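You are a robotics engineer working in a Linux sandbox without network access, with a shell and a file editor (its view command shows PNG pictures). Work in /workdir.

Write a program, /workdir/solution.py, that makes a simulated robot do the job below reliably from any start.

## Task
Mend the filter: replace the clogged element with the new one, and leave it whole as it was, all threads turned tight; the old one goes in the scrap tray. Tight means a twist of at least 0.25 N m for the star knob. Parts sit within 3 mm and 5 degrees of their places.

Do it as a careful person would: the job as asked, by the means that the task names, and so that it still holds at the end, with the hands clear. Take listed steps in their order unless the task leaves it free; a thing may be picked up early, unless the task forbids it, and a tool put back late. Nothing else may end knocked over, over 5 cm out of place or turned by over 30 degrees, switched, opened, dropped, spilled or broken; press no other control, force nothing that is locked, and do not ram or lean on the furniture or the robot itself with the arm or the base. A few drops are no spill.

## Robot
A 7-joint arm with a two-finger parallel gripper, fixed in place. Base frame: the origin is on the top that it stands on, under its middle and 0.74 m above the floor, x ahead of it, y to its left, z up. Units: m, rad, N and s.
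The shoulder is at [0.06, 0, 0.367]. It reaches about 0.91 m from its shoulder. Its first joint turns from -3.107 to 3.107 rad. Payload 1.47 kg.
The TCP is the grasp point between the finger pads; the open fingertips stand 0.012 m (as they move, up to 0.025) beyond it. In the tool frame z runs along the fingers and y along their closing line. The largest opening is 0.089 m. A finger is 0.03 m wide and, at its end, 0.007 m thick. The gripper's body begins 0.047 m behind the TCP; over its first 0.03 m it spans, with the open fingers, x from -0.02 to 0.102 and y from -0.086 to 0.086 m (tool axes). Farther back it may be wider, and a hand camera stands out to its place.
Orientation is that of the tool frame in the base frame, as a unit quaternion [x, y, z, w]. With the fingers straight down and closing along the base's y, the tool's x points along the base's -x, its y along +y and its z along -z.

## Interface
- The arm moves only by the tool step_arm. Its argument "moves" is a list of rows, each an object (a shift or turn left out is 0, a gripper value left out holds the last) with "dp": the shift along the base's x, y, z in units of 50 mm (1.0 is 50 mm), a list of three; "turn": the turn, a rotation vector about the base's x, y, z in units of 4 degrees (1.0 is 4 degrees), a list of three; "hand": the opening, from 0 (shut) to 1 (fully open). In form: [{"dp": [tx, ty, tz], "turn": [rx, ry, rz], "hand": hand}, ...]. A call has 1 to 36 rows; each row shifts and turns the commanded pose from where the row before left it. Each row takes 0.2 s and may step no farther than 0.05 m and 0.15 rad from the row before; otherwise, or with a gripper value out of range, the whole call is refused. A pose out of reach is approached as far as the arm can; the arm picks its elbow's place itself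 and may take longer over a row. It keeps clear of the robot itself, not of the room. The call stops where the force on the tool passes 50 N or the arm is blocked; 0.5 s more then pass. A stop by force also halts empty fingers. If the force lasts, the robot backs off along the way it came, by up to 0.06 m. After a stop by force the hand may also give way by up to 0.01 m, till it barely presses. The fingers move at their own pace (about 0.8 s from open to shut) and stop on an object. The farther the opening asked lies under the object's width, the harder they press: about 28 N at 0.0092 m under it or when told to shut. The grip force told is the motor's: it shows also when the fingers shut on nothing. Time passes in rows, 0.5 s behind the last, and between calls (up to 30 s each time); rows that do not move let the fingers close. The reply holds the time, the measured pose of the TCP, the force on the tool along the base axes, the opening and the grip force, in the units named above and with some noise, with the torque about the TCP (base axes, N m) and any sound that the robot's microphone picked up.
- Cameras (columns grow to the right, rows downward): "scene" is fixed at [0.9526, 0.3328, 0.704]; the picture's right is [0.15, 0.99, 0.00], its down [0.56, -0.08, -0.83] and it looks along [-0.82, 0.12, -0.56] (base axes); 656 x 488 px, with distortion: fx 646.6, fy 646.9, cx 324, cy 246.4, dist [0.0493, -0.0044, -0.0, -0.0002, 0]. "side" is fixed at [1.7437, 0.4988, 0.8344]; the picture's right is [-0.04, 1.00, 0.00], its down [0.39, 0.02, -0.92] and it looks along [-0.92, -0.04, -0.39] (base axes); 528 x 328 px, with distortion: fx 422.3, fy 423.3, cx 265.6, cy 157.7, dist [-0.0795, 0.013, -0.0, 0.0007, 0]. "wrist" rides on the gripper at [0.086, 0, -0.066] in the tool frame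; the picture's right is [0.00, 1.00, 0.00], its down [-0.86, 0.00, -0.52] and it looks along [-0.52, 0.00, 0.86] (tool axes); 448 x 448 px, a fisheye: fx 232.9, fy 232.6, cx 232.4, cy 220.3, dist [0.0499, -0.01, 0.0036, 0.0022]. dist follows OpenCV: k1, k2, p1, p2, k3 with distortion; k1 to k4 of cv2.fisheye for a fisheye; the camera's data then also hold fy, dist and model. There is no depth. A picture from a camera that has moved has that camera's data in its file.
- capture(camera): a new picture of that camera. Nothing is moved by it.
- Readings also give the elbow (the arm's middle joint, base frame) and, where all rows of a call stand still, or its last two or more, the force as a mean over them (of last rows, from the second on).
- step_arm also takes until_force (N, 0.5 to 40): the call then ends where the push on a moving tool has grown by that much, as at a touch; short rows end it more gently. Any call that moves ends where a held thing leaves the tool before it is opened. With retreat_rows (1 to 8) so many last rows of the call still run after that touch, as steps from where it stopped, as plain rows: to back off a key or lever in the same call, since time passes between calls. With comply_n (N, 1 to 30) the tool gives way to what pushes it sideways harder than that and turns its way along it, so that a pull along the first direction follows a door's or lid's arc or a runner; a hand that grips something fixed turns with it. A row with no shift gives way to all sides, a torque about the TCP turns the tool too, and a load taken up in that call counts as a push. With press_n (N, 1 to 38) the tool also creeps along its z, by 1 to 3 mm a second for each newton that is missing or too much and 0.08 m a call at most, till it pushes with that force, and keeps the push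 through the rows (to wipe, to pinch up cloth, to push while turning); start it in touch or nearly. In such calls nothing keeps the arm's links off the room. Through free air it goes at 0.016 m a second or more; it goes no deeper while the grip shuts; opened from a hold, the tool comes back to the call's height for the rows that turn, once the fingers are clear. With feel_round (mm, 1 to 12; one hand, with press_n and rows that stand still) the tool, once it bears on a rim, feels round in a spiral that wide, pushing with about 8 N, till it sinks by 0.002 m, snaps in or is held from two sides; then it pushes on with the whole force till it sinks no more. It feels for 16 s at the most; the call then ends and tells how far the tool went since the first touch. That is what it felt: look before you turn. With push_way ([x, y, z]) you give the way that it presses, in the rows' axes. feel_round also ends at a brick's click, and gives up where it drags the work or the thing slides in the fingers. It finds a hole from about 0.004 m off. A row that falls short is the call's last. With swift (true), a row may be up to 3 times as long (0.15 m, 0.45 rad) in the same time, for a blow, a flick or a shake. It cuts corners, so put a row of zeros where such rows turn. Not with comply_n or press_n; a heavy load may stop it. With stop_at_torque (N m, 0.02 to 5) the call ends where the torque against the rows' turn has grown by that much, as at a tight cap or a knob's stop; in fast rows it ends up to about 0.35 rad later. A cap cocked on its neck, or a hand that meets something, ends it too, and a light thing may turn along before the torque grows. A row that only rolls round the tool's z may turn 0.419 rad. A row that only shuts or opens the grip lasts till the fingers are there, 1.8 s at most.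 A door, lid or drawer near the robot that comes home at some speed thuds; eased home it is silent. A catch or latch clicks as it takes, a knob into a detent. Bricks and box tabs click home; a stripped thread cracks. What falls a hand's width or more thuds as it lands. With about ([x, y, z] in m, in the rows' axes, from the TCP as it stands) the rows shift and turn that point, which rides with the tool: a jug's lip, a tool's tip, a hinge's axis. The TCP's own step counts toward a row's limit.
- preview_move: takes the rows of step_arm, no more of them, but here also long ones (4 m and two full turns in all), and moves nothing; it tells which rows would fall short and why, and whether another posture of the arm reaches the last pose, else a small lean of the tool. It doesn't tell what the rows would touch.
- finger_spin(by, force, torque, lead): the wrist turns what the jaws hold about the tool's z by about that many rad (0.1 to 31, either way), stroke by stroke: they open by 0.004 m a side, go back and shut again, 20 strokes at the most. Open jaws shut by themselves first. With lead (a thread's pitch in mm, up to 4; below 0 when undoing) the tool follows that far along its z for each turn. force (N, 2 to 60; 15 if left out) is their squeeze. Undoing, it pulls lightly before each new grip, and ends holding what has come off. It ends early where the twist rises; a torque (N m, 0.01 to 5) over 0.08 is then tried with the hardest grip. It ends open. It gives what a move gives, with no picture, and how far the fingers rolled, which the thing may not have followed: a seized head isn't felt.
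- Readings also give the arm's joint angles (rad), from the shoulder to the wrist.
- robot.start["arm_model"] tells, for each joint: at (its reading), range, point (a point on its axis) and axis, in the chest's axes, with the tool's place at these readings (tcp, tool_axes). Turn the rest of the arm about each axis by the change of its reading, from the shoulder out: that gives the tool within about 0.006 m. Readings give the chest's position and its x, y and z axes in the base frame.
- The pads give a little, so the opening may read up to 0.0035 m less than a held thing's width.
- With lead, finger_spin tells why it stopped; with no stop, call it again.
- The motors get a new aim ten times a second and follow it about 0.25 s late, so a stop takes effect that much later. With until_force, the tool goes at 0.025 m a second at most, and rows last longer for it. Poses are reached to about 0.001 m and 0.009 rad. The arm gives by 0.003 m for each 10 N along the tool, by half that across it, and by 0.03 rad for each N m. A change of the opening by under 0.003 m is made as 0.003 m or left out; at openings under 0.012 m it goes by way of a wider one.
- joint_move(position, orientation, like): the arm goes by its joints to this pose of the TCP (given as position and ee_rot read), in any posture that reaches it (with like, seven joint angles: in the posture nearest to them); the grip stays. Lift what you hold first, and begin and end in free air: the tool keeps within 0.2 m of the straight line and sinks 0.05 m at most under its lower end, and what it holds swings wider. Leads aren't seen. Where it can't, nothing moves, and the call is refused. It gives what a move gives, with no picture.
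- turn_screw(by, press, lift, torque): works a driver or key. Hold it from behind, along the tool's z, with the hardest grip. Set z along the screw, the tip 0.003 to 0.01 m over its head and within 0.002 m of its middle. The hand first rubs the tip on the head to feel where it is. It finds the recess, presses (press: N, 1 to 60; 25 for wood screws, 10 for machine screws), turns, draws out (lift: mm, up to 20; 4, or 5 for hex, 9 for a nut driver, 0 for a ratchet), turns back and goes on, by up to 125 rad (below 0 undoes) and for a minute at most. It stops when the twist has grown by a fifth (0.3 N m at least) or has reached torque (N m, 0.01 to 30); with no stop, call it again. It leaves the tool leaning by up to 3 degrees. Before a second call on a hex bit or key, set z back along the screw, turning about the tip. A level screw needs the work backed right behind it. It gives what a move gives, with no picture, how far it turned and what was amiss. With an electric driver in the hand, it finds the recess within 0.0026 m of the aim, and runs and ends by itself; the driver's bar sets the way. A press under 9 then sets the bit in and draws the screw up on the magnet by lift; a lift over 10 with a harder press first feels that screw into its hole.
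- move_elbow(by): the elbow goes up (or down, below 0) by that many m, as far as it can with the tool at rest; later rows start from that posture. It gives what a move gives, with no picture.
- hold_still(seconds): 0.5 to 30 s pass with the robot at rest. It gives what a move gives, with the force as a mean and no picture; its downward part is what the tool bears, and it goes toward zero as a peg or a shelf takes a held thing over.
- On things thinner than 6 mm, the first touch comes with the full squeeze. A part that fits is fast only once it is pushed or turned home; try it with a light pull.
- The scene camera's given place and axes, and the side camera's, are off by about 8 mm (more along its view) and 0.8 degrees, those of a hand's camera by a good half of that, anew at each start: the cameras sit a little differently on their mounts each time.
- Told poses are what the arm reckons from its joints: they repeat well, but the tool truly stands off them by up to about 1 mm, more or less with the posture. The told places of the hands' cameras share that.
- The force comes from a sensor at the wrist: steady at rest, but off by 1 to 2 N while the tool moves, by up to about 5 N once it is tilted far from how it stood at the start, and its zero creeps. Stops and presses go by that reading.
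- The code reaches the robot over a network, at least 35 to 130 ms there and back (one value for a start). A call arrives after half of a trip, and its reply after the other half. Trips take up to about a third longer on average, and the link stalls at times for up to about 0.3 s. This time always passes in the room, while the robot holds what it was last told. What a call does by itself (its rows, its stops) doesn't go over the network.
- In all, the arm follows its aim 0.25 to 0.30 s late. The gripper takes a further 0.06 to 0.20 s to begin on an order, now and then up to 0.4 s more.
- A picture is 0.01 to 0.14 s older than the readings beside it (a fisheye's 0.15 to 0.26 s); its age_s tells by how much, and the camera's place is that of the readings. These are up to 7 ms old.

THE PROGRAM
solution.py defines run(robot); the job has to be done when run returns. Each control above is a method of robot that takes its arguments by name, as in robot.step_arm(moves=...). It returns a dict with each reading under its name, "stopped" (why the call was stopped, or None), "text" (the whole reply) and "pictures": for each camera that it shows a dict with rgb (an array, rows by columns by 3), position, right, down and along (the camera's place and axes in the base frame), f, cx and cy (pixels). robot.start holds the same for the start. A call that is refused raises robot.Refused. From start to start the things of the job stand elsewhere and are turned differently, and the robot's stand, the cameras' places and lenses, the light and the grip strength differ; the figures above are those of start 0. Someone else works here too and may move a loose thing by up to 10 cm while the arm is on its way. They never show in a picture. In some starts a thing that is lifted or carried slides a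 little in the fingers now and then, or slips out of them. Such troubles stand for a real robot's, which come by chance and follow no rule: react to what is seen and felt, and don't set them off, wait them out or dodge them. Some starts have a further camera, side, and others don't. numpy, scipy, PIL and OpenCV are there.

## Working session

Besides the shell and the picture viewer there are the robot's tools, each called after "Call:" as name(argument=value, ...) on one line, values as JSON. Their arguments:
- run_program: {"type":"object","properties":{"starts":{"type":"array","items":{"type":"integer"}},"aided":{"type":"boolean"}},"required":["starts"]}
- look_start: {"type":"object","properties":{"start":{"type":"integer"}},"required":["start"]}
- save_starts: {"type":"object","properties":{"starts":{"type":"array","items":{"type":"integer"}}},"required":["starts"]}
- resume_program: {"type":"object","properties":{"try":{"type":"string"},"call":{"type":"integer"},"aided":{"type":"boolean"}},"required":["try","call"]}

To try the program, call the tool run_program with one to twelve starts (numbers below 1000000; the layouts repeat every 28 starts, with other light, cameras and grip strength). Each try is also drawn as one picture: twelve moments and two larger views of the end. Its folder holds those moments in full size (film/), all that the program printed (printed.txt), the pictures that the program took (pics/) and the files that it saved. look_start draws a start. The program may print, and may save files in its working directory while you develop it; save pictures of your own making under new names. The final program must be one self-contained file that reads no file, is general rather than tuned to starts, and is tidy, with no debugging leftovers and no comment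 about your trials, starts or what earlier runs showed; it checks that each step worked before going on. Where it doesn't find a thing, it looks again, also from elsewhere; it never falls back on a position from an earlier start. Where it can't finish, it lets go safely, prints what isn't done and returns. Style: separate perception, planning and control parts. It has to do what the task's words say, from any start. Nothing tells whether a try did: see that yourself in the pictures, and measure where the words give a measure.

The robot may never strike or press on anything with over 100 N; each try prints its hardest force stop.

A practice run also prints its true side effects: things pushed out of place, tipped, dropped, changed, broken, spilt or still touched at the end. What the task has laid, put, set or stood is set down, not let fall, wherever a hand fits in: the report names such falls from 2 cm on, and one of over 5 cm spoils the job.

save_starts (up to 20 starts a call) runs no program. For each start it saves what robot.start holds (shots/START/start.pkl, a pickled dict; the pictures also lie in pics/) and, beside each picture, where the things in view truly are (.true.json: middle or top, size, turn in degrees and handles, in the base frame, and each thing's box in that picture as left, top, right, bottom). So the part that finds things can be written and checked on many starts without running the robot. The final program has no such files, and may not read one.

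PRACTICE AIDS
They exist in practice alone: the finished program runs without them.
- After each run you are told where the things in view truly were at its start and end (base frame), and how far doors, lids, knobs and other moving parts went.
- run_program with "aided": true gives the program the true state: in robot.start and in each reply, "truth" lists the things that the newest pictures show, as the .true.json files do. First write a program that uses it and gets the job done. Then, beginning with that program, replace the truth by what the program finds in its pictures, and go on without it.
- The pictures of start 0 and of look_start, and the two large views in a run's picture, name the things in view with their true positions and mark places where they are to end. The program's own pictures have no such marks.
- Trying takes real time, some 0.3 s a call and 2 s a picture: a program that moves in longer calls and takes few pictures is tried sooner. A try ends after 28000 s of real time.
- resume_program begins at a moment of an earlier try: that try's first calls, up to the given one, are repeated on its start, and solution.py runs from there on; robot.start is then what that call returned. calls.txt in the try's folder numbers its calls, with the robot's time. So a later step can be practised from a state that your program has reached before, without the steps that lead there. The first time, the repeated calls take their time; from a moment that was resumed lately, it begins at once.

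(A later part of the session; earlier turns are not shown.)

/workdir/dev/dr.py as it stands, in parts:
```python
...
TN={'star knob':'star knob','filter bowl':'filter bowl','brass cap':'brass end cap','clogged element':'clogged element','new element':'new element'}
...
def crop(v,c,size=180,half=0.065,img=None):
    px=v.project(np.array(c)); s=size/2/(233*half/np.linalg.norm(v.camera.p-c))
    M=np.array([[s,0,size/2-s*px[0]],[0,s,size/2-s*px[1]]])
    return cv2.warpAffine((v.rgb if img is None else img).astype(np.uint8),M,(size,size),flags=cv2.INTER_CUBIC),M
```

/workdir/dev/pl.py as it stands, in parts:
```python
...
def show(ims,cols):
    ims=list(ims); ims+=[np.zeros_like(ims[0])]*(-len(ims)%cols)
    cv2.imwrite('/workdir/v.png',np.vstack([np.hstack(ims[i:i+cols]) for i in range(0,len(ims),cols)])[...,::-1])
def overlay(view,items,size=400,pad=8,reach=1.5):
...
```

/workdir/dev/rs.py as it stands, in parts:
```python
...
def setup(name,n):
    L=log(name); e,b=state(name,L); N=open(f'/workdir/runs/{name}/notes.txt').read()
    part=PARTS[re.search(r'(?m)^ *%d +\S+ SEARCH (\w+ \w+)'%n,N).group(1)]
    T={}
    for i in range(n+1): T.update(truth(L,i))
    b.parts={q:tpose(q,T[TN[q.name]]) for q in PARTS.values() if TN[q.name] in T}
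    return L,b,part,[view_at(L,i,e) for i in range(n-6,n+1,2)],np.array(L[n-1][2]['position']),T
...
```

```bash
cd /workdir && cat src/f_arm.py
```

```text
# ---------------------------------------------------------------------------
# Control
# ---------------------------------------------------------------------------

class Arm:
    """Moves the arm and takes pictures. `aim` is the commanded pose, `pose` the measured one."""

    def __init__(self, robot):
        self.robot = robot
        self._read(robot.start)
        self.aim = self.pose
        self.fixed_cameras = sorted(name for name in robot.start["pictures"] if name != "wrist")
        self.mount = self.pose.inverse() @ View(robot.start["pictures"]["wrist"]).told
        self.mount_error = np.zeros(6)

    def _read(self, reply):
        self.pose = Pose(np.array(reply["position"]), Rotation.from_quat(reply["ee_rot"]).as_matrix())
        self.gap, self.stopped = reply["finger_gap"], reply["stopped"]
        self.force, self.torque = np.array(reply["contact_force"]), np.array(reply["torque"])

    def wrist_view(self):
        view = View(self.robot.capture(camera="wrist")["pictures"]["wrist"], self.mount, self.gap)
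        view.camera = view.mounted(self.mount_error)
        return view

    def fixed_view(self, name):
        return View(self.robot.capture(camera=name)["pictures"][name])

    def look_round(self, place, direction=1):
        """Four views, a quarter turn apart, from that place close by."""
        self.move(tool_pose(place, azimuth(place) - direction * 0.75 * np.pi), still=2)
        views = [self.wrist_view()]
        for _ in range(3):
            self.roll(direction * np.pi / 2, still=2)
            views.append(self.wrist_view())
        return views

    @staticmethod
    def _rows(path):
        return [{"dp": ((b.p - a.p) / 0.05).tolist(), "turn": (np.degrees(rotvec(b.R @ a.R.T)).round(6) / 4).tolist()}
                for a, b in zip(path, path[1:])]

    def can_follow(self, poses):
        """Whether the arm would get through the poses; nothing is moved."""
        picked = np.unique(np.linspace(0, len(poses) - 1, 30).round().astype(int))
        with suppress(self.robot.Refused):
            reply = self.robot.preview_move(moves=self._rows([self.aim] + [poses[i] for i in picked]))
            return "fall short" not in reply["text"]
        return True

    def follow(self, poses, gap=None, still=0, **guards):
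        """Runs through the poses, a row each. False if the arm was stopped or fell short."""
        poses = list(poses) + [poses[-1]] * still
        for first in range(0, len(poses), 36):
            path = [self.aim] + poses[first:first + 36]
            rows = self._rows(path)
            if gap is not None:
                rows[0]["hand"] = min(1.0, gap / FULL_GAP)
            self._read(self.robot.step_arm(moves=rows, **guards))
            self.aim = path[-1]
            short = self.pose.inverse() @ self.aim
            if self.stopped or np.linalg.norm(short.p) > 0.008 or np.linalg.norm(rotvec(short.R)) > 0.05:
                self.aim = self.pose
                return False
        return True

    def move(self, target, **options):
        return self.follow(line(self.aim, target), **options)

    def lift(self, height, **options):
        return self.move(within_reach(self.aim.shifted(height * UP)), **options)

    def trim(self):
        """At rest in free air: takes up part of what lies between the aim and the measured pose."""
        shift, turn = self.pose.p - self.aim.p, rotvec(self.pose.R @ self.aim.R.T)
        self.aim = Pose(self.aim.p + 0.35 * shift, rot(0.35 * turn) @ self.aim.R)

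    def feel(self, place, force=3.0, step=0.005):
        """Shifts the TCP slowly to the place, `step` a row. True if something was touched on the way."""
        start = self.aim
        if self.follow(line(start, Pose(place, start.R), step), until_force=force):
            return False
        if "row's line" in (self.stopped or ""):
            way = unit(place - start.p)
            self.aim = start.shifted(way * ((self.pose.p - start.p) @ way))
        return True

    def lower(self, place, force=3.0, gentle=0.008):
        """Feels its way down, most gently within `gentle` of the place.
        Gives how far above the place it touched, or None if it touched nothing."""
        touched = self.aim.p[2] > place[2] + gentle + 0.001 and self.feel(place + gentle * UP, force)
        touched = touched or self.feel(place - gentle * UP, force, 0.001)
        return self.pose.p[2] - place[2] if touched else None

    def jump(self, target):
        """Goes to a pose in free air, by the joints where it can, so that it arrives with the elbow up."""
        like = [azimuth(target.p), 0.4, 0, 1.7, 0, 1.0, stance(target)[3]]
        try:
            self._read(self.robot.joint_move(position=target.p.tolist(), like=like,
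                                             orientation=Rotation.from_matrix(target.R).as_quat().tolist()))
            self.aim = self.pose if self.stopped else target
        except self.robot.Refused:
            self.follow(sweep(self.aim, target), still=2)
        if self.stopped:
            raise Trouble(f"the arm was stopped: {self.stopped}")

    def set_gap(self, gap):
        self._read(self.robot.step_arm(moves=[{"hand": min(1.0, gap / FULL_GAP)}]))

    def roll(self, angle, shift=0 * UP, **options):
        """Turns the hand about the vertical, anticlockwise from above, and shifts it meanwhile."""
        count = int(np.ceil(abs(angle) / 0.4))
        poses = [Pose(self.aim.p + share * shift, rot(share * angle * UP) @ self.aim.R)
                 for share in np.arange(1, count + 1) / count]
        return self.follow(poses, **options)

    def feel_for_hole(self):
        """Lets what is held feel round for its hole and sink in."""
        self._read(self.robot.step_arm(moves=[{}] * 3, press_n=8, feel_round=4, push_way=[0, 0, -1]))
        self.aim = self.pose

    def spin_home(self, torque):
        """Turns what the jaws hold clockwise till the twist rises to the torque, and ends open."""
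        self._read(self.robot.finger_spin(by=3.0, force=28, torque=torque, lead=PITCH * 1000))
        self.aim = self.pose
```

```bash
cd /workdir && cat src/g_job.py
```

```text
class Lost(Exception):
    """A part is not where it was taken to be: it has slipped, or was moved."""


class Hand:
    """Takes parts, carries them and sets them down."""

    def __init__(self, arm, bench):
        self.arm, self.bench = arm, bench
        self.part = None  # what is held
        self.grip = None  # its pose in the tool frame

    def way_to(self, target, gap=None):
        held = None if self.part is None else (self.part, self.grip)
        return route(self.bench, self.arm.aim, target, gap or self.arm.gap, held)

    def can_come_down_to(self, tool, gap=None):
        with suppress(Trouble):
            return self.arm.can_follow(self.way_to(tool.shifted(0.10 * UP), gap) + [tool])
        return False

    def travel(self, target, gap=None):
        arm = self.arm
        arrived = arm.follow(self.way_to(target, gap), gap=gap, still=2)
        self.check_hold()
        if not arrived:
            raise Trouble(f"the arm did not get through: {arm.stopped or 'out of reach'}")
        arm.trim()

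    def go_aloft(self, target):
        """Goes with an empty hand to a pose high over the bench, where the arm takes its usual posture again."""
        arm = self.arm
        arm.follow(self.way_to(target, FULL_GAP), gap=FULL_GAP)
        if arm.stopped or arm.pose.p[2] < ROD_TOP + 0.05:
            raise Trouble(f"the arm did not get up: {arm.stopped or 'out of reach'}")
        arm.jump(target)

    def check_hold(self):
        if self.part is not None and self.arm.gap < self.part.grip_width - 0.005:
            self.arm.set_gap(0)
            if self.arm.gap < 0.004:
                self.bench.parts[self.part] = Pose(at(self.arm.pose.p, 0))
                note("SLIPPED", self.part.name, self.arm.pose.p)
                self.part = None
                raise Lost

    def grasp(self, part, pose, tool):
        """Feels its way down to the tool pose and shuts the fingers on the part, taken to be at that pose."""
        arm = self.arm
        if not arm.feel(tool.p, 4):
            arm.set_gap(0)
            if abs(arm.gap - part.grip_width) < 0.005:
                grip = arm.pose.inverse() @ pose
                centred = grip.shifted(-grip.to_outer(part.pinch_z * UP) * [0, 1, 0])
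                self.part, self.grip = part, centred
                self.bench.parts.pop(part, None)
                return
            note("MISSED", part.name, arm.gap)
            arm.set_gap(opening_for(part))
        note("NO GRIP", part.name, (arm.pose.p - tool.p) * 1e3)
        self.bench.failed_grips.append(tool)
        raise Lost

    def let_go(self):
        """Opens the fingers and draws them clear."""
        part, pose = self.part, self.arm.pose @ self.grip
        self.arm.set_gap(opening_for(part))
        self.part, self.bench.parts[part] = None, pose
        top = pose.to_outer(part.hull())[:, 2].max()
        self.arm.lift(max(top + 0.045 - self.arm.aim.p[2], 0.02), still=2)

    def take_from_rod(self, part, goals=()):
        pose = self.bench.parts[part]
        tool = best_grip(self.bench, part, pose, goals)
        self.travel(Pose(at(tool.p, max(ROD_TOP, pose.p[2] + part.height) + 0.05), tool.R), opening_for(part))
        self.grasp(part, pose, tool)
        self.draw_off_rod()

    def rise_over_rod(self, tool):
        """The shift from that pose to where the held part clears the rod, even if it has slid."""
        return (ROD_TOP + self.part.slide + 0.008 - (tool @ self.grip).p[2]) * UP

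    def draw_off_rod(self):
        arm = self.arm
        stuck = arm.feel(arm.aim.p + self.rise_over_rod(arm.aim), 12)
        self.check_hold()
        if stuck:
            raise Trouble(f"the {self.part.name} does not come off the rod")

    def take_from_bench(self, part, goals=()):
        """Takes a standing part, and looks at it afresh twice on the way down."""
        arm, bench = self.arm, self.bench
        for rise, half in ((0.10, 0.04), (0.045, 0.012)):
            tool = best_grip(bench, part, bench.parts[part], goals)
            self.travel(tool.shifted(rise * UP), opening_for(part))
            pose = find_standing(part, [arm.wrist_view()], bench.parts[part].p, half, bench)
            note("look", part.name, pose and (pose.p - bench.parts[part].p) * 1e3, np.degrees(stance(tool)[3:]))
            if pose is None and bench.failures_at(tool) < 2:
                bench.failed_grips.append(tool)
                raise Lost
            bench.parts[part] = pose or bench.parts[part]
        _, _, _, twist, lean = stance(tool)
        tool = grip_pose(part, bench.parts[part], azimuth(tool.p) - twist, lean)
        arm.move(tool.shifted(0.035 * UP))
        self.grasp(part, bench.parts[part], tool)

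    def turn_up(self, part):
        """Takes a part that has fallen and sets it down on bare bench, as near upright as one grip allows."""
        lying = self.bench.parts[part]
        part = FALLEN[part] if lying.tilt > 0.5 else part
        for tool, gripped, pose, tilt in turning_grips(self.bench, part, lying)[:20]:
            if self.can_come_down_to(tool, opening_for(part)):
                note("TURN", part.name, np.degrees([pose.tilt, tilt]), np.degrees(stance(tool)[3:]), 'r%.2f pinch %.3f' % (stance(tool)[1], gripped.pinch_z))
                self.travel(tool.shifted(0.10 * UP), opening_for(part))
                self.grasp(gripped, pose, tool)
                return self.park(tilt)
        raise Trouble(f"the hand finds no way to pick up the fallen {part.name}")

    def set_down(self, places, ground, tilt=0.0):
        """Sets the held part down at one of the places. False, with the part still held, if none will do."""
        arm, part = self.arm, self.part
        cost, tool = best_setting(self.bench, part, self.grip, places, tilt)
        if not np.isfinite(cost) or not self.can_come_down_to(tool):
            return False
        self.travel(tool.shifted(0.10 * UP))
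        place = at(part.middle(tool @ self.grip), places[0][2])
        if not shows_bare(arm.wrist_view(), place, part.radius + 0.015, ground, (part, self.grip)):
            note("NOT BARE")
            return False
        arm.move(tool.shifted((part.slide + 0.01) * UP))
        self.check_hold()
        height = arm.lower(tool.p)
        note("stand", part.name, height, np.degrees(stance(tool)[3:]))
        self.check_hold()
        if height is None or height > part.slide + 0.003:
            return False
        self.grip = arm.pose.inverse() @ (tool @ self.grip)
        self.let_go()
        return True

    def park(self, tilt=0.0):
        """Sets the held part down on bare bench."""
        spots = free_spots(self.bench, self.part, self.bench.axis)
        if not any(self.set_down([spot], "bench", tilt) for spot in islice(spots, 40)):
            raise Trouble(f"there is no room to set the {self.part.name} down")

    def empty(self):
        """Sets down whatever is held: on bare bench or, failing that, straight below."""
        if self.part is not None:
            pose = self.arm.pose @ self.grip
            if not self.bench.on_rod(pose) or pose.p[2] > ROD_TOP + self.part.slide:
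                with suppress(Trouble, Lost):
                    self.park((least_tilt(self.part, self.grip) or (0.0,))[0])
        if self.part is not None:
            self.arm.feel(at(self.arm.aim.p, 0.02))
            self.let_go()

    def bring_over_rod(self, tool):
        """Brings the held part over the rod's tip, on its way to that tool pose."""
        above = tool.shifted(self.rise_over_rod(tool))
        self.travel(above)
        self.arm.move(above)
        self.check_hold()

    def put_on_rod(self):
        """Lowers the held part over the rod. True if it then sits on its seat."""
        arm, part, seat = self.arm, self.part, self.bench.seat_of(self.part)
        cost, tool = best_setting(self.bench, part, self.grip, [seat])
        if not np.isfinite(cost):
            return False
        self.bring_over_rod(tool)
        height = arm.lower(tool.p, 4)
        note("seat", part.name, height, (arm.pose.p - tool.p) * 1e3, np.degrees(stance(tool)[3:]))
        self.check_hold()
        for _ in range(2):
            if height is not None and height > 0.006:
                arm.feel_for_hole()
                note("FELT", (arm.pose.p - tool.p) * 1e3, arm.stopped)
                self.check_hold()
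                arm.move(arm.aim.shifted(0.0015 * UP))
                height = arm.lower(at(arm.aim.p, tool.p[2]), 4)
                self.check_hold()
        if height is None or height > part.slide + 0.003:
            self.draw_off_rod()
            return False
        self.let_go()
        return self.sits_home(part)

    def sits_home(self, part):
        """Measures by touch, with a finger on either side of the rod, whether the part is down on its seat."""
        arm, gap, seat = self.arm, 0.015, self.bench.seat_of(part)
        top = seat + (part.height + fingertip_reach(gap)) * UP
        above = at(seat, max(top[2] + 0.02, ROD_TOP + 0.045))
        self.travel(tool_pose(above, azimuth(seat)), gap)
        height = arm.lower(top, 3, 0.005)
        note("probe", part.name, None if height is None else height * 1e3)
        arm.move(Pose(above, arm.aim.R))
        self.bench.parts[part] = Pose(seat + (height or 0.0) * UP)
        return height is not None and abs(height) < 0.002


class Screwing:
    """Turns the star knob off the rod and on again, in strokes of the wrist."""
    STROKE = np.radians(240)
    RISE = PITCH * STROKE / (2 * np.pi) * UP
    MOST_STROKES = 18
    SNUG, TIGHT, ASKED = 0.15, 0.35, 0.6  # N m; TIGHT is the task's 0.25 with room for the sensor's noise

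    def __init__(self, hand):
        self.hand, self.arm, self.bench = hand, hand.arm, hand.bench

    def thread_holds(self):
        """Pulls lightly at the knob. If the thread doesn't hold it, it ends lifted."""
        start = self.arm.aim
        holds = self.arm.feel(start.p + 0.008 * UP, 5, 0.002)
        self.hand.check_hold()
        if holds:
            self.arm.move(start)
        return holds

    def regrip(self, back=0.0, level=None):
        """Opens, rolls back by that angle to the rod's axis at that level, and shuts again."""
        self.arm.set_gap(0.05)
        if back:
            self.arm.roll(back, at(self.bench.axis, level) - self.arm.aim.p, still=1)
        self.arm.set_gap(0)
        self.hand.check_hold()

    def undo(self):
        """Ends with the knob in the hand, clear of the rod. The grips on the way measure the rod's axis."""
        arm, hand, knob = self.arm, self.hand, self.bench.parts[KNOB]
        yaw = azimuth(knob.p) - self.STROKE / 2
        tool = grip_pose(KNOB, knob, yaw + wrap(knob.yaw + np.pi / 12 - yaw, np.pi / 6), 0)
        hand.travel(tool.shifted(0.04 * UP), opening_for(KNOB))
        hand.grasp(KNOB, knob, tool)
        grips, first_axis = [], self.bench.axis
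        for _ in range(self.MOST_STROKES):
            grips.append((arm.pose, arm.force))
            arm.roll(self.STROKE, self.RISE)
            grips.append((arm.pose, arm.force))
            if not self.thread_holds():
                note("undone", len(grips) // 2, arm.gap, (self.bench.axis - first_axis) * 1e3)
                return hand.draw_off_rod()
            self.bench.shift_axis(axis_from_grips(grips, first_axis))
            self.regrip(-self.STROKE, arm.aim.p[2])
        raise Trouble("the star knob does not come off")

    def start_thread(self, tool):
        """Sets the held knob on the rod's tip and turns it till the thread holds it."""
        arm = self.arm
        for attempt in range(4):
            self.hand.bring_over_rod(tool)
            height = arm.lower(tool.p, 2.5, 0.012)
            note("knob down", None if height is None else height * 1e3, arm.force)
            self.hand.check_hold()
            if height is None:
                break
            if attempt % 2:
                self.regrip()  # let go for a moment, a cocked knob settles straight
            arm.roll(-self.STROKE, -self.RISE, stop_at_torque=self.SNUG)
            if self.thread_holds():
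                return True
            note("NOT CAUGHT")
        self.hand.draw_off_rod()
        return False

    def tighten(self):
        """Tightens the knob, then grips it afresh and measures the twist that it bears. True if that is enough."""
        arm = self.arm
        arm.spin_home(self.ASKED)
        idle = arm.torque[2]
        arm.set_gap(0)
        arm.roll(-np.radians(4), still=2)
        twist = arm.torque[2] - idle
        note("twist", twist)
        print(f"The star knob bears a twist of {twist:.2f} N m.")
        return twist > self.TIGHT

    def do_up(self):
        """Screws the held knob on. True if it then is tight and down on the bowl."""
        arm, hand, axis = self.arm, self.hand, self.bench.axis
        tool = setting_pose(KNOB, hand.grip, at(axis, ROD_TOP), azimuth(axis) + self.STROKE / 2)
        if abs(stance(tool)[4]) > 0.04 or not self.start_thread(tool):
            return False
        for stroke in range(1, self.MOST_STROKES):
            self.regrip(self.STROKE, max(ROD_TOP - stroke * self.RISE[2], KNOB.seat_z) + KNOB.grip_z)
            if not arm.roll(-self.STROKE, -self.RISE, stop_at_torque=self.SNUG):
                break
        note("snug", stroke + 1, arm.stopped, (arm.pose @ hand.grip).p[2])
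        tight = any(self.tighten() for _ in range(3))
        note("tight", tight, arm.stopped)
        hand.let_go()
        return tight and hand.sits_home(KNOB)


class Job:
    """The steps in their order. Each tells whether it has worked."""
    MOST_TRIES, MOST_TROUBLES = 12, 2

    def __init__(self, robot):
        self.arm = Arm(robot)
        self.bench = self.hand = None
        self.to_do = [("unscrew the star knob", KNOB, self.set_aside),
                      ("take the bowl off", BOWL, self.set_aside),
                      ("take the brass cap off", CAP, self.set_aside),
                      ("put the clogged element in the scrap tray", OLD, self.scrap),
                      ("fit the new element", NEW, self.fit),
                      ("fit the brass cap", CAP, self.fit),
                      ("fit the bowl", BOWL, self.fit),
                      ("screw the star knob on tight", KNOB, self.screw_on)]

    def filter_guesses(self):
        """Places where the fixed cameras, and then the hand's on a tour, seem to show the filter."""
        for name in self.arm.fixed_cameras:
            yield from find_filter([self.arm.fixed_view(name)], least=0.45)
        for angle in np.radians([0, 45, 90, -45, -90]):
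            self.arm.follow(sweep(self.arm.aim, from_stance([angle, 0.42, SURVEY_HEIGHT, 0, 0])), still=2)
            yield from find_filter([self.arm.wrist_view()])

    def measure_filter(self):
        """Finds the filter and calibrates the hand's camera on it. Gives the knob's pose and views from high above."""
        arm = self.arm
        for guess in self.filter_guesses():
            above = within_reach(tool_pose(at(guess, SURVEY_HEIGHT), azimuth(guess) - 0.75 * np.pi))
            arm.jump(above)
            high = arm.look_round(above.p)
            for place in find_filter(high, guess, 0.12, least=0.22):
                if calibrate(high, place)[2] > 0.5:
                    error, knob, share = calibrate(high + arm.look_round(at(place, 0.21), -1), place)
                    note("calibrated", knob.p, share)
                    if share > 0.5:
                        arm.mount_error = error
                        return knob, high
                    arm.lift(SURVEY_HEIGHT - 0.21)
        raise Trouble("the filter was not found")

    def survey(self):
        """Maps the bench round the filter, and finds the tray and the new element."""
        knob, views = self.measure_filter()
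        chart = BenchMap(views, knob.p)
        self.bench = bench = Bench(find_base(views, at(knob.p, 0)), chart, chart.leaflet())
        self.hand = Hand(self.arm, bench)
        bench.parts = {part: Pose(bench.seat_of(part)) for part in (OLD, CAP, BOWL)} | {KNOB: knob}
        bench.tray = find_tray(views, knob.p, 0.5) or self.search_tray(knob.p)
        bench.parts[NEW] = find_standing(NEW, views, knob.p, 0.45, bench) or self.search(NEW, knob.p)
        note("survey", knob.p, bench.tray.p, bench.parts[NEW].p)

    def look_round(self, place):
        self.hand.go_aloft(tool_pose(place, azimuth(place) - 0.75 * np.pi))
        return self.arm.look_round(place)

    def search_tray(self, near):
        for place in outlook_places(self.bench, near):
            if tray := find_tray(self.look_round(place), place, 0.4):
                return tray
        raise Trouble("the scrap tray was not found")

    def search(self, part, near):
        """Looks for the part from above that point, then from places round it, and measures it from close by."""
        for place in outlook_places(self.bench, near):
            pose = find_part(part, self.look_round(place), place, 0.3, self.bench)
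            if pose and np.linalg.norm(outlook_over(pose.p) - place) > 0.12:
                pose = find_part(part, self.look_round(outlook_over(pose.p)), pose.p, 0.08, self.bench)
            note("SEARCH", part.name, pose and part.middle(pose), pose and np.degrees(pose.tilt))
            if pose:
                return pose
        raise Trouble(f"the {part.name} was not found")

    def look_for(self, part):
        self.bench.parts[part] = self.search(part, part.middle(self.bench.parts[part]))

    def take(self, part, goals=()):
        if self.bench.on_rod(self.bench.parts[part]):
            if part == KNOB:
                Screwing(self.hand).undo()
            else:
                self.hand.take_from_rod(part, goals)
        elif self.bench.stands(part):
            self.hand.take_from_bench(part, goals)
        else:
            self.hand.turn_up(part)
            raise Lost

    def set_aside(self, part):
        if not self.bench.stands(part) or self.bench.room_round(part) < 0.03:
            self.take(part)
            self.hand.park()
        return True

    def scrap(self, part):
        bench = self.bench
        if not bench.in_tray(part):
            self.take(part, bench.tray_places())
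            if not self.hand.set_down(bench.tray_places(), "tray"):
                self.hand.park()
                bench.tray = self.search_tray(bench.tray.p)
                return False
            views = self.look_round(outlook_over(bench.tray.p))
            bench.tray = find_tray(views, bench.tray.p, 0.15) or bench.tray
            bench.parts[part] = find_part(part, views, bench.parts[part].p, 0.1, bench) or bench.parts[part]
            note("in tray", bench.in_tray(part), bench.tray.to_inner(bench.parts[part].p) * 1e3)
        return bench.in_tray(part)

    def fit(self, part):
        self.take(part, [self.bench.seat_of(part)])
        return self.hand.put_on_rod()

    def screw_on(self, part):
        self.take(part, [at(self.bench.axis, ROD_TOP)])
        return Screwing(self.hand).do_up()

    def carry_out(self, part, step):
        """Tries a step till it has worked. Between tries the part is set down and looked for afresh."""
        troubles = 0
        for attempt in range(self.MOST_TRIES):
            try:
                with suppress(Lost):
                    if attempt:
                        self.hand.empty()
                        self.look_for(part)
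                    if step(part):
                        return
            except Trouble as trouble:
                note("TROUBLE", trouble)
                troubles += 1
                if troubles > self.MOST_TROUBLES:
                    raise trouble
        raise Trouble(f"the {part.name} could not be brought to its place")

    def do(self):
        self.survey()
        while self.to_do:
            self.carry_out(*self.to_do[0][1:])
            self.to_do.pop(0)

    def back_off(self):
        """Sets down what is held and draws the hand clear."""
        if self.hand is not None:
            self.hand.empty()
        self.arm.lift(0.08)


def run(robot):
    job = Job(robot)
    try:
        job.do()
        print("The filter is mended.")
    except (Trouble, robot.Refused) as reason:
        note("GAVE UP", reason)
        print(f"Stopped, since {reason}. Not done: " + "; ".join(words for words, _, _ in job.to_do) + ".")
    finally:
        with suppress(robot.Refused):
            job.back_off()
```

```bash
cd /workdir && cat dev/inject.py dev/rs.py dev/n.sh dev/ed.py dev/dr.py dev/build.py; sed -n 1,80p dev/rp.py
```

```text
import sys as _sys
_CHANCE = 0.4
_PLAN = {}
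_follow = Arm.follow
def _inject(arm, poses, gap=None, still=0, **guards):
    f, names, job = _sys._getframe(1), [], None
    while f:
        names.append(f.f_code.co_name)
        if isinstance(f.f_locals.get('self'), Job): job = f.f_locals['self']
        f = f.f_back
    where = 'draw' if 'draw_off_rod' in names else 'travel' if 'travel' in names else None
    if job and job.hand and job.hand.part and where and job.to_do:
        key = len(job.to_do)
        if key not in _PLAN:
            rng = np.random.default_rng(int(abs(job.bench.axis[0]) * 1e7) + key)
            chance = _CHANCE * (2.0 if job.hand.part in (NEW, OLD) else 1.0)
            _PLAN[key] = (('draw' if where == 'draw' and rng.random() < 0.3 else 'travel'), rng.random()) if rng.random() < chance else None
        if _PLAN[key] and _PLAN[key][0] == where:
            poses = list(poses); k = int(_PLAN[key][1] * len(poses) * (0.85 if where == 'travel' else 1)); _PLAN[key] = None
            path = ([arm.aim] + poses)[:k + 3]; rows = arm._rows(path)[:36]; rows[min(k, len(rows) - 1)]['hand'] = 1.0
            arm._read(arm.robot.step_arm(moves=rows)); arm.aim = arm.pose
            note('INJECT', job.hand.part.name, where, k, len(poses))
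            arm.move(arm.aim.shifted(0.03 * UP)); arm.set_gap(0); arm.aim = arm.pose; arm.stopped = 'the held thing left the tool'
            return False
    return _follow(arm, poses, gap, still, **guards)
Arm.follow = _inject
# re-do the searches of a run offline: rs.py RUN CALL...   (CALL = number of a SEARCH note)
exec(open('/workdir/dev/dr.py').read())
def tpose(part,t):
    c=np.array(t['centre'])
    return Pose(c-part.height/2*UP) if t['tilt']<10 else part.resting(np.radians(t['tilt']),np.radians(t['yaw']+90)).shifted(at(c,0))
def setup(name,n):
    L=log(name); e,b=state(name,L); N=open(f'/workdir/runs/{name}/notes.txt').read()
    part=PARTS[re.search(r'(?m)^ *%d +\S+ SEARCH (\w+ \w+)'%n,N).group(1)]
    T={}
    for i in range(n+1): T.update(truth(L,i))
    b.parts={q:tpose(q,T[TN[q.name]]) for q in PARTS.values() if TN[q.name] in T}
    return L,b,part,[view_at(L,i,e) for i in range(n-6,n+1,2)],np.array(L[n-1][2]['position']),T
if __name__=='__main__' and len(sys.argv)>1 and sys.argv[0].endswith('rs.py'):
  for arg in sys.argv[1:]:
    name,n=arg.split(':'); name=os.path.basename(glob.glob('/workdir/runs/'+name)[0])
    L,b,part,V,place,T=setup(name,int(n)); t=T[TN[part.name]]; t0=time.time()
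    F=sorted(part_fits(part,V,place,0.3,b),key=lambda f:-f[1]); seen=[]
    for p,s in F:
        if all(np.linalg.norm(p.p-q.p)>0.008 or p.axis@q.axis<0.9 for q,_ in seen): seen.append((p,s))
    print(arg,part.name,'true t%d'%t['tilt'],t['centre'],'base %.0f'%np.degrees(b.base.yaw),*['| %.2f t%d %s'%(s,np.degrees(p.tilt),((part.middle(p)-t['centre'])*1e3).round().astype(int)) for p,s in seen[:3]],'%.0fs'%(time.time()-t0))
    pose=b.parts[part]=F[0][0]
    if not b.on_rod(pose) and not b.stands(part):
        t0=time.time(); G=turning_grips(b,FALLEN[part] if pose.tilt>.5 else part,pose)
        print('   grips',len(G),*[(np.degrees(stance(g[0])[3:]).round(),round(g[1].pinch_z,3),round(np.degrees(g[3]))) for g in G[:2]],'%.1fs'%(time.time()-t0))
#!/bin/bash
# short view of notes: n.sh RUNGLOB
for d in /workdir/runs/$1; do echo -n "${d##*start}: "; grep -E "INJECT|SLIPPED|SEARCH|TURN|NO GRIP|MISSED|TROUBLE|GAVE|EXC|Error|NOT |FELT|None|REFUSED|tight|in tray False" $d/notes.txt | sed -E 's/^ *([0-9]+) +[0-9.]+ /\1 /; s/(star|filter|brass) //; s/ element//; s/the twist at.*//; s/\[[-0-9. ]+\] ([0-9]+)\.[0-9]+$/t\1/; s/\.00//g' | grep -v SLIPPED.*XX | cut -c1-${2:-70} | tr '\n' '|'; echo; done
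def edit(p,*pairs):
    s=open(p).read()
    for a,b in pairs:
        assert s.count(a)==1,(p,a,s.count(a))
        s=s.replace(a,b)
    open(p,'w').write(s)
def between(p,a,b,new):
    s=open(p).read(); i=s.index(a); j=s.index(b,i) if b else len(s)
    open(p,'w').write(s[:i]+new+s[j:])
# dropped-part samples of run 026
exec(open('/workdir/dev/rp.py').read())
import os,re
PARTS={p.name:p for p in (KNOB,BOWL,CAP,OLD,NEW)}
TN={'star knob':'star knob','filter bowl':'filter bowl','brass cap':'brass end cap','clogged element':'clogged element','new element':'new element'}
def state(name,L):
    f=f'/tmp/st_{name}.pkl'
    if not os.path.exists(f):
        W=[i for i in range(len(L)) if L[i][0]=='capture' and L[i][1]['camera']=='wrist'][:8]
        V=[view_at(L,i) for i in W]; sc=next(i for i in range(len(L)) if L[i][0]=='capture')
        pl=find_filter([view_at(L,sc)])[0]; pl=find_filter(V[:4],pl,0.1,0.25)[0]
        e,k,sh=calibrate(V,pl); ch=BenchMap(V[:4],k.p); lf=ch.leaflet(); tr=find_tray(V[:4],k.p,0.5)
        pickle.dump((e,k.p,(lf.p,lf.R),(tr.p,tr.R),W),open(f,'wb'))
    e,p,lf,tr,W=pickle.load(open(f,'rb'))
    V=[view_at(L,i,e) for i in W[:4]]; b=Bench(find_base(V,at(p,0)),BenchMap(V,p),Pose(*lf)); b.tray=Pose(*tr)
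    return e,b
def samples(pat='026_*',want=None):
    for d in sorted(glob.glob('/workdir/runs/'+pat)):
        name=os.path.basename(d); L=log(name); N=open(d+'/notes.txt').read(); st=None
        for m in re.finditer(r'(\d+) +\S+ HIGH (.*)',N):
            part=PARTS[m.group(2).strip()]
            if want and part not in want: continue
            st=st or state(name,L); e,b=st
            n=int(m.group(1)); caps=[i for i in range(n+1,min(n+22,len(L))) if L[i][0]=='capture' and L[i][1]['camera']=='wrist']
            T={}
            for i in range(n,min(n+11,len(L))): T.update(truth(L,i))
            low=caps[5:9] if len(caps)>=9 and caps[8]-caps[5]==6 else []
            yield dict(name=name[-3:],part=part,bench=b,T=T,t=T.get(TN[part.name]),high=[view_at(L,i,e) for i in caps[:4]],low=[view_at(L,i,e) for i in low],near=np.array(L[n][2]['position']))
def crop(v,c,size=180,half=0.065,img=None):
    px=v.project(np.array(c)); s=size/2/(233*half/np.linalg.norm(v.camera.p-c))
    M=np.array([[s,0,size/2-s*px[0]],[0,s,size/2-s*px[1]]])
    return cv2.warpAffine((v.rgb if img is None else img).astype(np.uint8),M,(size,size),flags=cv2.INTER_CUBIC),M
import glob,sys,re
src=''.join(open(f).read() for f in sorted(glob.glob('/workdir/src/[a-z]_*.py')))
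if 'dev' in sys.argv: src+=open('/workdir/dev/logger.py').read()
else: src=re.sub(r'(?m)^ *note\(.*\n','',src)
compile(src,'solution.py','exec')
open('/workdir/solution.py','w').write(src); print(len(src.splitlines()),'lines')
# replay helpers: L=log('012_start1') ; replay(L)
import glob,pickle,json,time,sys
exec(''.join(open(f).read() for f in sorted(glob.glob('/workdir/src/[a-z]_*.py')))+open('/workdir/dev/logger.py').read())
exec(open('/workdir/dev/pl.py').read().split('STS=')[1].split('\n',1)[1])
np.set_printoptions(precision=2,suppress=True,linewidth=170)
def log(name):
    L=[]; f=open(glob.glob(f'/workdir/runs/{name}')[0]+'/log.pkl','rb')
    while True:
        try: L.append(pickle.load(f))
        except Exception: break
    return L
def unpack(r):
    r=dict(r); r['pictures']={k:dict(v,rgb=cv2.imdecode(v['rgb'],1)) for k,v in r['pictures'].items()}; return r
class End(BaseException): pass
class Fake:
    replay=True
    class Refused(Exception): pass
    def __init__(s,L,upto=None): s.L=L; s.start=unpack(L[0][2]); s.n=0; s.i=0; s.time=0.; s.upto=upto or len(L)-1
    def __getattr__(s,name):
        def call(**kw):
            s.i+=1
            if s.i>s.upto: raise End('end of log')
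            n,k,r=s.L[s.i]
            if n!=name: raise End(f'diverged at {s.i}: {name} vs {n}')
            if isinstance(r,str): raise s.Refused(r)
            s.n+=1; s.time=r.get('time',s.time); return unpack(r)
        return call
def job_at(L,upto=None,quiet=False):
    global _ROBOT
    _ROBOT=Fake(L,upto); j=Job(_ROBOT)
    try: j.do()
    except End as e: print(e)
    return j
def view_at(L,i,error=np.zeros(6)):
    st=L[0][2]; mount=Pose(np.array(st['position']),Rotation.from_quat(st['ee_rot']).as_matrix()).inverse()@View(unpack(st)['pictures']['wrist']).told
    gap=next(L[k][2]['finger_gap'] for k in range(i,-1,-1) if not isinstance(L[k][2],str) and 'finger_gap' in L[k][2])
    (cam,p),=unpack(L[i][2])['pictures'].items()
    if cam!='wrist': return View(p)
    v=View(p,mount,gap); v.camera=v.mounted(error); return v
def truth(L,i): return {t['name']:t for t in L[i][2].get('truth',[]) if 'centre' in t}
```

```bash
cd /workdir && ls dev; cat dev/logger.py; dev/n.sh '034_start17[3-9]' 90
```

```text
ax.py
ax2.py
base.py
build.py
c1.py
c2.py
c3.py
c4.py
c5.py
c6.py
c7.py
calls.py
dr.py
ed.py
exp_drop.py
exp_prev.py
inject.py
lk.py
lk2.py
logger.py
mont.py
n.sh
nat.py
pl.py
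rp.py
rs.py
slides.py
sv.py
t1.py
t10.py
t2.py
t3.py
t4.py
t5.py
t6.py
t7.py
t8.py
t9.py
tray.py


import pickle as _pickle, traceback as _tb, os as _os, zlib as _zlib
_NOTES = []
_ROBOT = None
def _fmt(x):
    if isinstance(x, np.ndarray): return '[' + ' '.join('%.4f' % v if abs(x).max() < 1.0 else '%.2f' % v for v in x.ravel()) + ']'
    if isinstance(x, float): return '%.3f' % x
    return str(x)[:110]
def note(*a):
    line = '%3d %5.1f ' % (_ROBOT.n, _ROBOT.time) + ' '.join(map(_fmt, a))
    if _ROBOT.replay: print(line)
    else: open('notes.txt', 'a').write(line + '\n')
def _pack(reply):
    reply = dict(reply)
    reply['pictures'] = {k: dict(v, rgb=cv2.imencode('.png', v['rgb'])[1]) for k, v in (reply.get('pictures') or {}).items()}
    return reply
class _Logged:
    replay = False
    def __init__(s, robot):
        s.r = robot; s.start = robot.start; s.Refused = robot.Refused; s.n = 0; s.time = robot.start['time']
        s.f = open('log.pkl', 'wb'); _pickle.dump(('start', {}, _pack(s.start)), s.f)
    def __getattr__(s, name):
        def call(**kw):
            try: reply = getattr(s.r, name)(**kw)
            except s.Refused as e:
                _pickle.dump((name, kw, str(e)), s.f); s.f.flush(); note('REFUSED', name, str(e)); raise
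            s.n += 1; s.time = reply.get('time', s.time)
            _pickle.dump((name, kw, _pack(reply)), s.f); s.f.flush()
            return reply
        return call
_run = run
def run(robot):
    global _ROBOT
    _ROBOT = robot if getattr(robot, 'replay', False) is True else _Logged(robot)
    try: _run(_ROBOT)
    except Exception:
        if _ROBOT.replay: raise
        note('EXC'); open('notes.txt', 'a').write(_tb.format_exc()); print(_tb.format_exc()[-500:])
173: 86 INJECT bowl travel 5 8|89 SLIPPED bowl [0.5460 -0.1711 0.2480]|99 SEARCH bowl t90|100 TURN bowl [90.02 0] [-118.75 30] r0.58 pinch 0.080|102 NO GRIP bowl [0.02 -0.57 2.90]|113 SEARCH bowl t90|114 TURN bowl [90.38 0] [-118.66 30] r0.58 pinch 0.080|116 NO GRIP bowl [-0.31 -0.44 2.60]|127 SEARCH bowl t90|128 TURN bowl [90.37 8.59] [-118.12 25] r0.56 pinch 0.066|150 SEARCH bowl t0|166 INJECT clogged draw 16 30|169 SLIPPED clogged [0.4455 -0.2609 0.2308]|179 SEARCH clogged t0|209 INJECT new travel 5 11|212 SLIPPED new [0.5320 -0.3068 0.2935]|222 SEARCH new t89|223 TURN new [90.30 0] [-2.76 40] r0.66 pinch 0.052|225 NO GRIP new [1.45 2.37 2.87]|235 SEARCH new t89|236 TURN new [90.74 11.46] [-2.66 40] r0.69 pinch 0.028|238 NO GRIP new [2.90 -2.75 31.77]|248 SEARCH new t88|249 TURN new [88.51 11.46] [-3.26 30] r0.65 pinch 0.064|270 SEARCH new t0|295 INJECT cap travel 6 10|298 SLIPPED cap [0.4496 -0.2923 0.2305]|308 SEARCH cap t0|395 tight True None|
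174: 74 INJECT knob travel 13 20|77 SLIPPED knob [0.3192 0.4007 0.2404]|98 SEARCH knob t0|128 INJECT clogged travel 6 10|131 SLIPPED clogged [0.0585 0.3400 0.2950]|141 SEARCH clogged t0|149 INJECT new travel 4 10|152 SLIPPED new [0.1998 0.4127 0.2936]|162 SEARCH new t89|163 TURN new [89.69 0] [-61.41 -36.22] r0.44 pinch 0.064|184 SEARCH new t0|212 FELT [0.08 -1.96 -0] stopped in row 3: it sank and bears again, or is held from two si|228 INJECT bowl travel 6 11|231 SLIPPED bowl [0.2789 0.4258 0.3138]|252 SEARCH bowl t91|253 TURN bowl [91.51 0] [76.96 -35] r0.45 pinch 0.080|274 SEARCH bowl None None|285 SEARCH bowl None None|296 SEARCH bowl None None|307 SEARCH bowl None None|318 SEARCH bowl None None|318 TROUBLE the bowl was not found|329 SEARCH bowl None None|340 SEARCH bowl None None|351 SEARCH bowl None None|362 SEARCH bowl None None|373 SEARCH bowl None None|373 TROUBLE the bowl was not found|384 SEARCH bowl None None|395 SEARCH bowl None None|406 SEARCH bowl None None|417 SEARCH bowl None None|428 SEARCH bowl None None|428 TROUBLE the bowl was not found|428 GAVE UP the bowl was not found|
175: 87 SLIPPED bowl [0.3617 -0.3063 0.2557]|97 SEARCH bowl t89|98 TURN bowl [89.80 0] [114.80 25] r0.43 pinch 0.080|120 SEARCH bowl t0|126 INJECT cap travel 10 13|129 SLIPPED cap [0.6126 -0.1965 0.1997]|139 SEARCH cap t0|145 INJECT clogged travel 1 8|148 SLIPPED clogged [0.5113 -0.2343 0.2740]|158 SEARCH clogged t89|159 TURN clogged [90.25 0] [-23.24 35] r0.44 pinch 0.064|180 SEARCH clogged t0|190 SLIPPED clogged [0.5007 -0.3579 0.2081]|200 SEARCH clogged t0|210 NOT BARE|239 SEARCH clogged t0|272 INJECT new travel 0 10|275 SLIPPED new [0.7369 -0.3023 0.1895]|285 SEARCH new t0|311 SLIPPED cap [0.6151 -0.2046 0.2055]|321 SEARCH cap t0|328 MISSED cap 00|329 NO GRIP cap [-0.0578 -0.0188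 -0.6000]|339 SEARCH cap t0|426 tight True None|
176: 108 INJECT clogged draw 25 30|111 SLIPPED clogged [0.4384 0.4099 0.2740]|121 SEARCH clogged t0|151 INJECT new travel 4 11|154 SLIPPED new [0.5711 0.4001 0.2941]|164 SEARCH new t88|165 TURN new [88.26 0] [80.61 45] r0.67 pinch 0.040|187 SEARCH new t0|212 INJECT cap travel 1 11|215 SLIPPED cap [0.3568 0.4930 0.1928]|225 SEARCH cap t0|250 INJECT bowl travel 5 12|253 SLIPPED bowl [0.4472 0.2739 0.3143]|263 SEARCH bowl t0|288 INJECT knob travel 9 24|291 SLIPPED knob [0.5021 0.3339 0.2399]|312 SEARCH knob t180|313 TURN knob [180 90] [-82.12 -35] r0.45 pinch 0.017|321 SLIPPED knob [0.5145 0.2616 0.0544]|343 SEARCH knob t49|343 TROUBLE the hand finds no way to pick up the fallen knob|354 SEARCH knob t49|354 TROUBLE the hand finds no way to pick up the fallen knob|365 SEARCH knob t50|365 TROUBLE the hand finds no way to pick up the fallen knob|365 GAVE UP the hand finds no way to pick up the fallen knob|
177: 96 INJECT cap draw 8 10|99 SLIPPED cap [0.2308 -0.5995 0.2311]|109 SEARCH cap t2|127 INJECT clogged travel 6 8|130 SLIPPED clogged [0.2511 -0.3840 0.2084]|140 SEARCH clogged t90|148 INJECT new travel 7 10|151 SLIPPED new [0.2291 -0.5962 0.2867]|161 SEARCH new None None|172 SEARCH new None None|183 SEARCH new None None|194 SEARCH new None None|194 TROUBLE the new was not found|205 SEARCH new None None|216 SEARCH new None None|227 SEARCH new None None|238 SEARCH new None None|238 TROUBLE the new was not found|249 SEARCH new None None|260 SEARCH new None None|271 SEARCH new None None|282 SEARCH new None None|282 TROUBLE the new was not found|282 GAVE UP the new was not found|
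178: 74 INJECT knob travel 18 23|77 SLIPPED knob [0.2962 0.4215 0.2399]|98 SEARCH knob t180|99 TURN knob [180 90] [-26.43 55] r0.58 pinch 0.017|128 SEARCH knob t88|129 TURN knob [88.33 0] [60.89 55] r0.43 pinch 0.017|151 SEARCH knob t0|155 INJECT bowl draw 15 31|158 SLIPPED bowl [0.1905 0.5161 0.2386]|168 SEARCH bowl t0|222 INJECT new travel 6 10|225 SLIPPED new [0.2051 0.5493 0.2834]|246 SEARCH new t92|246 TROUBLE the hand finds no way to pick up the fallen new|257 SEARCH new t92|257 TROUBLE the hand finds no way to pick up the fallen new|268 SEARCH new t92|268 TROUBLE the hand finds no way to pick up the fallen new|268 GAVE UP the hand finds no way to pick up the fallen new|
179: 74 INJECT knob travel 5 22|77 SLIPPED knob [0.1822 0.4549 0.2411]|87 SEARCH knob t180|88 TURN knob [180 90] [-13.06 -35] r0.48 pinch 0.017|109 SEARCH knob t90|110 TURN knob [90.82 11.46] [57.93 -20] r0.51 pinch 0.017|131 SEARCH knob t0|137 INJECT bowl travel 6 9|140 SLIPPED bowl [0.0908 0.5703 0.2478]|150 SEARCH bowl t89|151 TURN bowl [89.59 0] [82.45 45] r0.54 pinch 0.066|174 SEARCH bowl t0|192 INJECT clogged travel 6 9|195 SLIPPED clogged [0.2505 0.6681 0.2473]|205 SEARCH clogged t114|213 INJECT new travel 4 10|216 SLIPPED new [0.2600 0.3493 0.2855]|226 SEARCH new t90|227 TURN new [89.89 0] [72.97 35] r0.38 pinch 0.064|251 SEARCH new t0|276 INJECT cap travel 0 8|279 SLIPPED cap [0.3316 0.4510 0.1447]|289 SEARCH cap t0|314 INJECT bowl travel 8 11|317 SLIPPED bowl [0.2305 0.4495 0.3137]|338 SEARCH bowl t89|339 TURN bowl [89.52 0] [-36.51 45] r0.70 pinch 0.066|345 SLIPPED bowl [0.0319 0.6986 0.1835]|366 SEARCH bowl t89|367 TURN bowl [89.65 0] [-25.87 45] r0.64 pinch 0.066|388 SEARCH bowl t0|458 tight True None|
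```

```bash
cd /workdir && cat dev/calls.py; python3 dev/calls.py '034_start173' 100 104; python3 dev/calls.py '034_start173' 223 226;  python3 dev/calls.py '034_start173' 236 239; python3 dev/rs.py '034_start177:161' '034_start174:162' '034_start174:252' '034_start175:97' '034_start176:312' '034_start176:343' '034_start179:205'
```

```text
import sys,pickle,glob,numpy as np
f=open(glob.glob(f'/workdir/runs/{sys.argv[1]}')[0]+'/log.pkl','rb'); L=[]
while True:
    try: L.append(pickle.load(f))
    except Exception: break
a=int(sys.argv[2]); b=int(sys.argv[3]) if len(sys.argv)>3 else len(L)
if a<0: a+=len(L)
for i in range(a,min(b+1,len(L))):
    n,k,r=L[i]
    if isinstance(r,str): print(i,n,'REFUSED',r[:200]); continue
    if n=='capture':
        print(i,'cap',k['camera'],*['| %s %s t%s'%(t['name'].split()[-1][:4],t['centre'],t['tilt']) for t in r.get('truth',[]) if 'centre' in t and len(sys.argv)>4 and any(w in t['name'] for w in sys.argv[4:])]); continue
    if 'position' not in r: print(i,n,r['text'][:150]); continue
    print(i,n[:4],len(k.get('moves',[])),{x:y for x,y in k.items() if x not in('moves','position','orientation','like')} or '',r['time'],r['position'],'q7 %.2f'%r['joint angles'][6],'F',r['contact_force'],'T',r['torque'][2],r['finger_gap'],r['grasp_force'],(r['stopped'] or '')[:45],*[l[:90] for l in r['text'].split('\n') if any(w in l for w in('sound','reach','heard','felt'))])
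100 preview_move every row is in reach
101 step 11  186.4 [0.5768, -0.2617, 0.1341] q7 -2.35 F [0.2, -0.1, -0.3] T 0.0 0.0861 0.1 
102 step 20 {'until_force': 4} 191.4 [0.5771, -0.2622, 0.0371] q7 -2.40 F [0.2, 0.0, -0.1] T 0.01 0.0861 0.0 stopped in row 20: the force on the tool chan
103 step 36  199.3 [0.5768, -0.2383, 0.3296] q7 1.38 F [-0.3, 0.3, -0.8] T 0.0 0.0888 0.0 
104 step 10  202.0 [0.5768, -0.2311, 0.3298] q7 2.29 F [-0.1, -0.3, -0.6] T -0.01 0.0888 0.1 
223 preview_move every row is in reach
224 step 27  451.6 [0.6199, -0.3549, 0.1282] q7 -0.83 F [-0.8, 0.4, -0.4] T 0.01 0.072 0.1 
225 step 20 {'until_force': 4} 456.4 [0.6217, -0.3522, 0.0328] q7 -0.79 F [-0.6, 0.2, -0.4] T 0.01 0.072 0.1 stopped in row 20: the arm was blocked; the c
226 step 28  462.7 [0.5829, -0.331, 0.331] q7 1.93 F [-0.4, 0.1, -0.4] T 0.0 0.0888 0.0 
236 preview_move every row is in reach
237 step 27  485.6 [0.6418, -0.3676, 0.1292] q7 -0.55 F [-0.4, 0.8, -0.9] T -0.04 0.072 0.1 
238 step 20 {'until_force': 4} 489.5 [0.6438, -0.3695, 0.0616] q7 -0.55 F [-0.5, 0.4, -0.6] T 0.0 0.072 0.2 stopped in row 17: the arm was blocked; the c
239 step 27  495.6 [0.5828, -0.331, 0.3302] q7 1.95 F [-0.6, 0.2, -0.7] T -0.01 0.0888 0.2 
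034_start177:161 new element true t90 [0.397, -0.675, 0.021] base 90 | 0.44 t91 [ 4 -1  2] | 0.41 t90 [ 5 -1  1] | 0.32 t92 [ 4 -2  1] 5s
   grips 0 0.7s
034_start174:162 new element true t90 [0.135, 0.422, 0.022] base 46 | 0.64 t88 [-1  0 -1] | 0.40 t83 [-4  1 -3] | 0.35 t96 [-4 -3  3] 6s
   grips 44 (array([-62., -36.]), np.float64(0.064), 0) (array([-62., -31.]), np.float64(0.064), 0) 1.6s
034_start174:252 filter bowl true t90 [0.433, 0.241, 0.029] base 46 | 0.91 t89 [ 0 -1  0] | 0.53 t88 [-1  1 -1] | 0.25 t9 [-201  233   70] 2s
   grips 687 (array([ 77., -35.]), np.float64(0.08), 0) (array([ 78., -35.]), np.float64(0.066), 0) 0.6s
034_start175:97 filter bowl true t90 [0.416, -0.223, 0.029] base 134 | 0.95 t89 [1 0 0] | 0.57 t88 [ 0  0 -1] | 0.26 t92 [-1  0  1] 3s
   grips 387 (array([115.,  25.]), np.float64(0.08), 0) (array([115.,  30.]), np.float64(0.08), 0) 0.6s
034_start176:312 star knob true t180 [0.334, 0.352, 0.012] base 44 | 0.82 t179 [-1  2  0] | 0.57 t49 [-2  1  4] | 0.56 t48 [-1  3  4] 10s
   grips 63 (array([-82., -35.]), 0.017, 90) (array([-82., -30.]), 0.017, 90) 0.7s
034_start176:343 star knob true t49 [0.332, 0.324, 0.015] base 44 | 0.97 t49 [-1  1  1] | 0.56 t0 [ 1  4 -3] | 0.50 t50 [1 6 1] 11s
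   grips 0 0.1s
034_start179:205 clogged element true t65 [0.284, 0.718, 0.041] base 90 | 0.66 t114 [1 0 0] | 0.39 t89 [  1   6 -15] | 0.37 t102 [  2   3 -10] 3s
   grips 52 (array([28., 25.]), np.float64(0.016), 90) (array([28., 25.]), np.float64(0.064), 90) 0.7s
```

```bash
cd /workdir && cat > dev/t11.py <<'E'
exec(open('/workdir/dev/rs.py').read().split("if __name__")[0])
L=log('034_start173')
for i in (102,116,225,238): print(i,L[i][2]['text'][:420].replace('\n',' / '),'\n')
ims=[]
for name,n in (('034_start177',161),('034_start173',222),('034_start173',99),('034_start176',343)):
    L,b,part,V,place,T=setup(name,n); t=T[TN[part.name]]
    ims.append(np.hstack([crop(v,t['centre'],240,0.11)[0] for v in V]))
cv2.imwrite('/workdir/v.png',np.vstack(ims)[...,::-1])
E
python3 dev/t11.py
```

```text
102 time: 191.4 / position: [0.5771, -0.2622, 0.0371] / ee_rot: [0.671, 0.695, 0.18, -0.187] / contact_force: [0.2, 0.0, -0.1] / torque: [0.02, -0.01, 0.01] / finger_gap: 0.0861 / grasp_force: 0.0 / joint angles: [-0.733, 1.065, 0.171, 1.297, 0.286, 1.136, -2.398] / elbow: [0.2748, -0.1821, 0.4638] / joints allow a turn about the tool's z of: [5.76, -1.047] / chest position: [-0.0002, -0.0, 0.3669] / chest axes: [[1.0, 0.0, 0.0], [0.0, 1.0, 0 

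116 time: 223.5 / position: [0.5763, -0.2623, 0.0368] / ee_rot: [0.672, 0.694, 0.18, -0.184] / contact_force: [0.1, 0.2, 0.1] / torque: [-0.04, -0.01, -0.01] / finger_gap: 0.0861 / grasp_force: 0.1 / joint angles: [-0.869, 1.087, 0.367, 1.321, 0.089, 1.098, -2.295] / elbow: [0.256, -0.204, 0.46] / joints allow a turn about the tool's z of: [5.76, -1.047] / chest position: [-0.0002, -0.0, 0.3669] / chest axes: [[1.0, 0.0, 0.0], [0.0, 1.0, 0.0] 

225 time: 456.4 / position: [0.6217, -0.3522, 0.0328] / ee_rot: [0.909, -0.238, 0.332, 0.085] / contact_force: [-0.6, 0.2, -0.4] / torque: [-0.02, -0.07, 0.01] / finger_gap: 0.072 / grasp_force: 0.1 / joint angles: [-0.841, 1.063, 0.435, 1.806, 0.511, -0.449, -0.792] / elbow: [0.262, -0.1941, 0.468] / joints allow a turn about the tool's z of: [5.411, -5.236] / the forearm leant on something, up to 17 N / chest position: [-0.0002, -0.0, 0.366 

238 time: 489.5 / position: [0.6438, -0.3695, 0.0616] / ee_rot: [0.907, -0.24, 0.334, 0.089] / contact_force: [-0.5, 0.4, -0.6] / torque: [-0.05, -0.07, 0.0] / finger_gap: 0.072 / grasp_force: 0.2 / joint angles: [-0.707, 0.991, 0.244, 1.756, 0.393, -0.326, -0.546] / elbow: [0.2761, -0.168, 0.4851] / joints allow a turn about the tool's z of: [5.585, -5.411] / the forearm leant on something, up to 25 N / chest position: [-0.0002, -0.0, 0.3669 
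```

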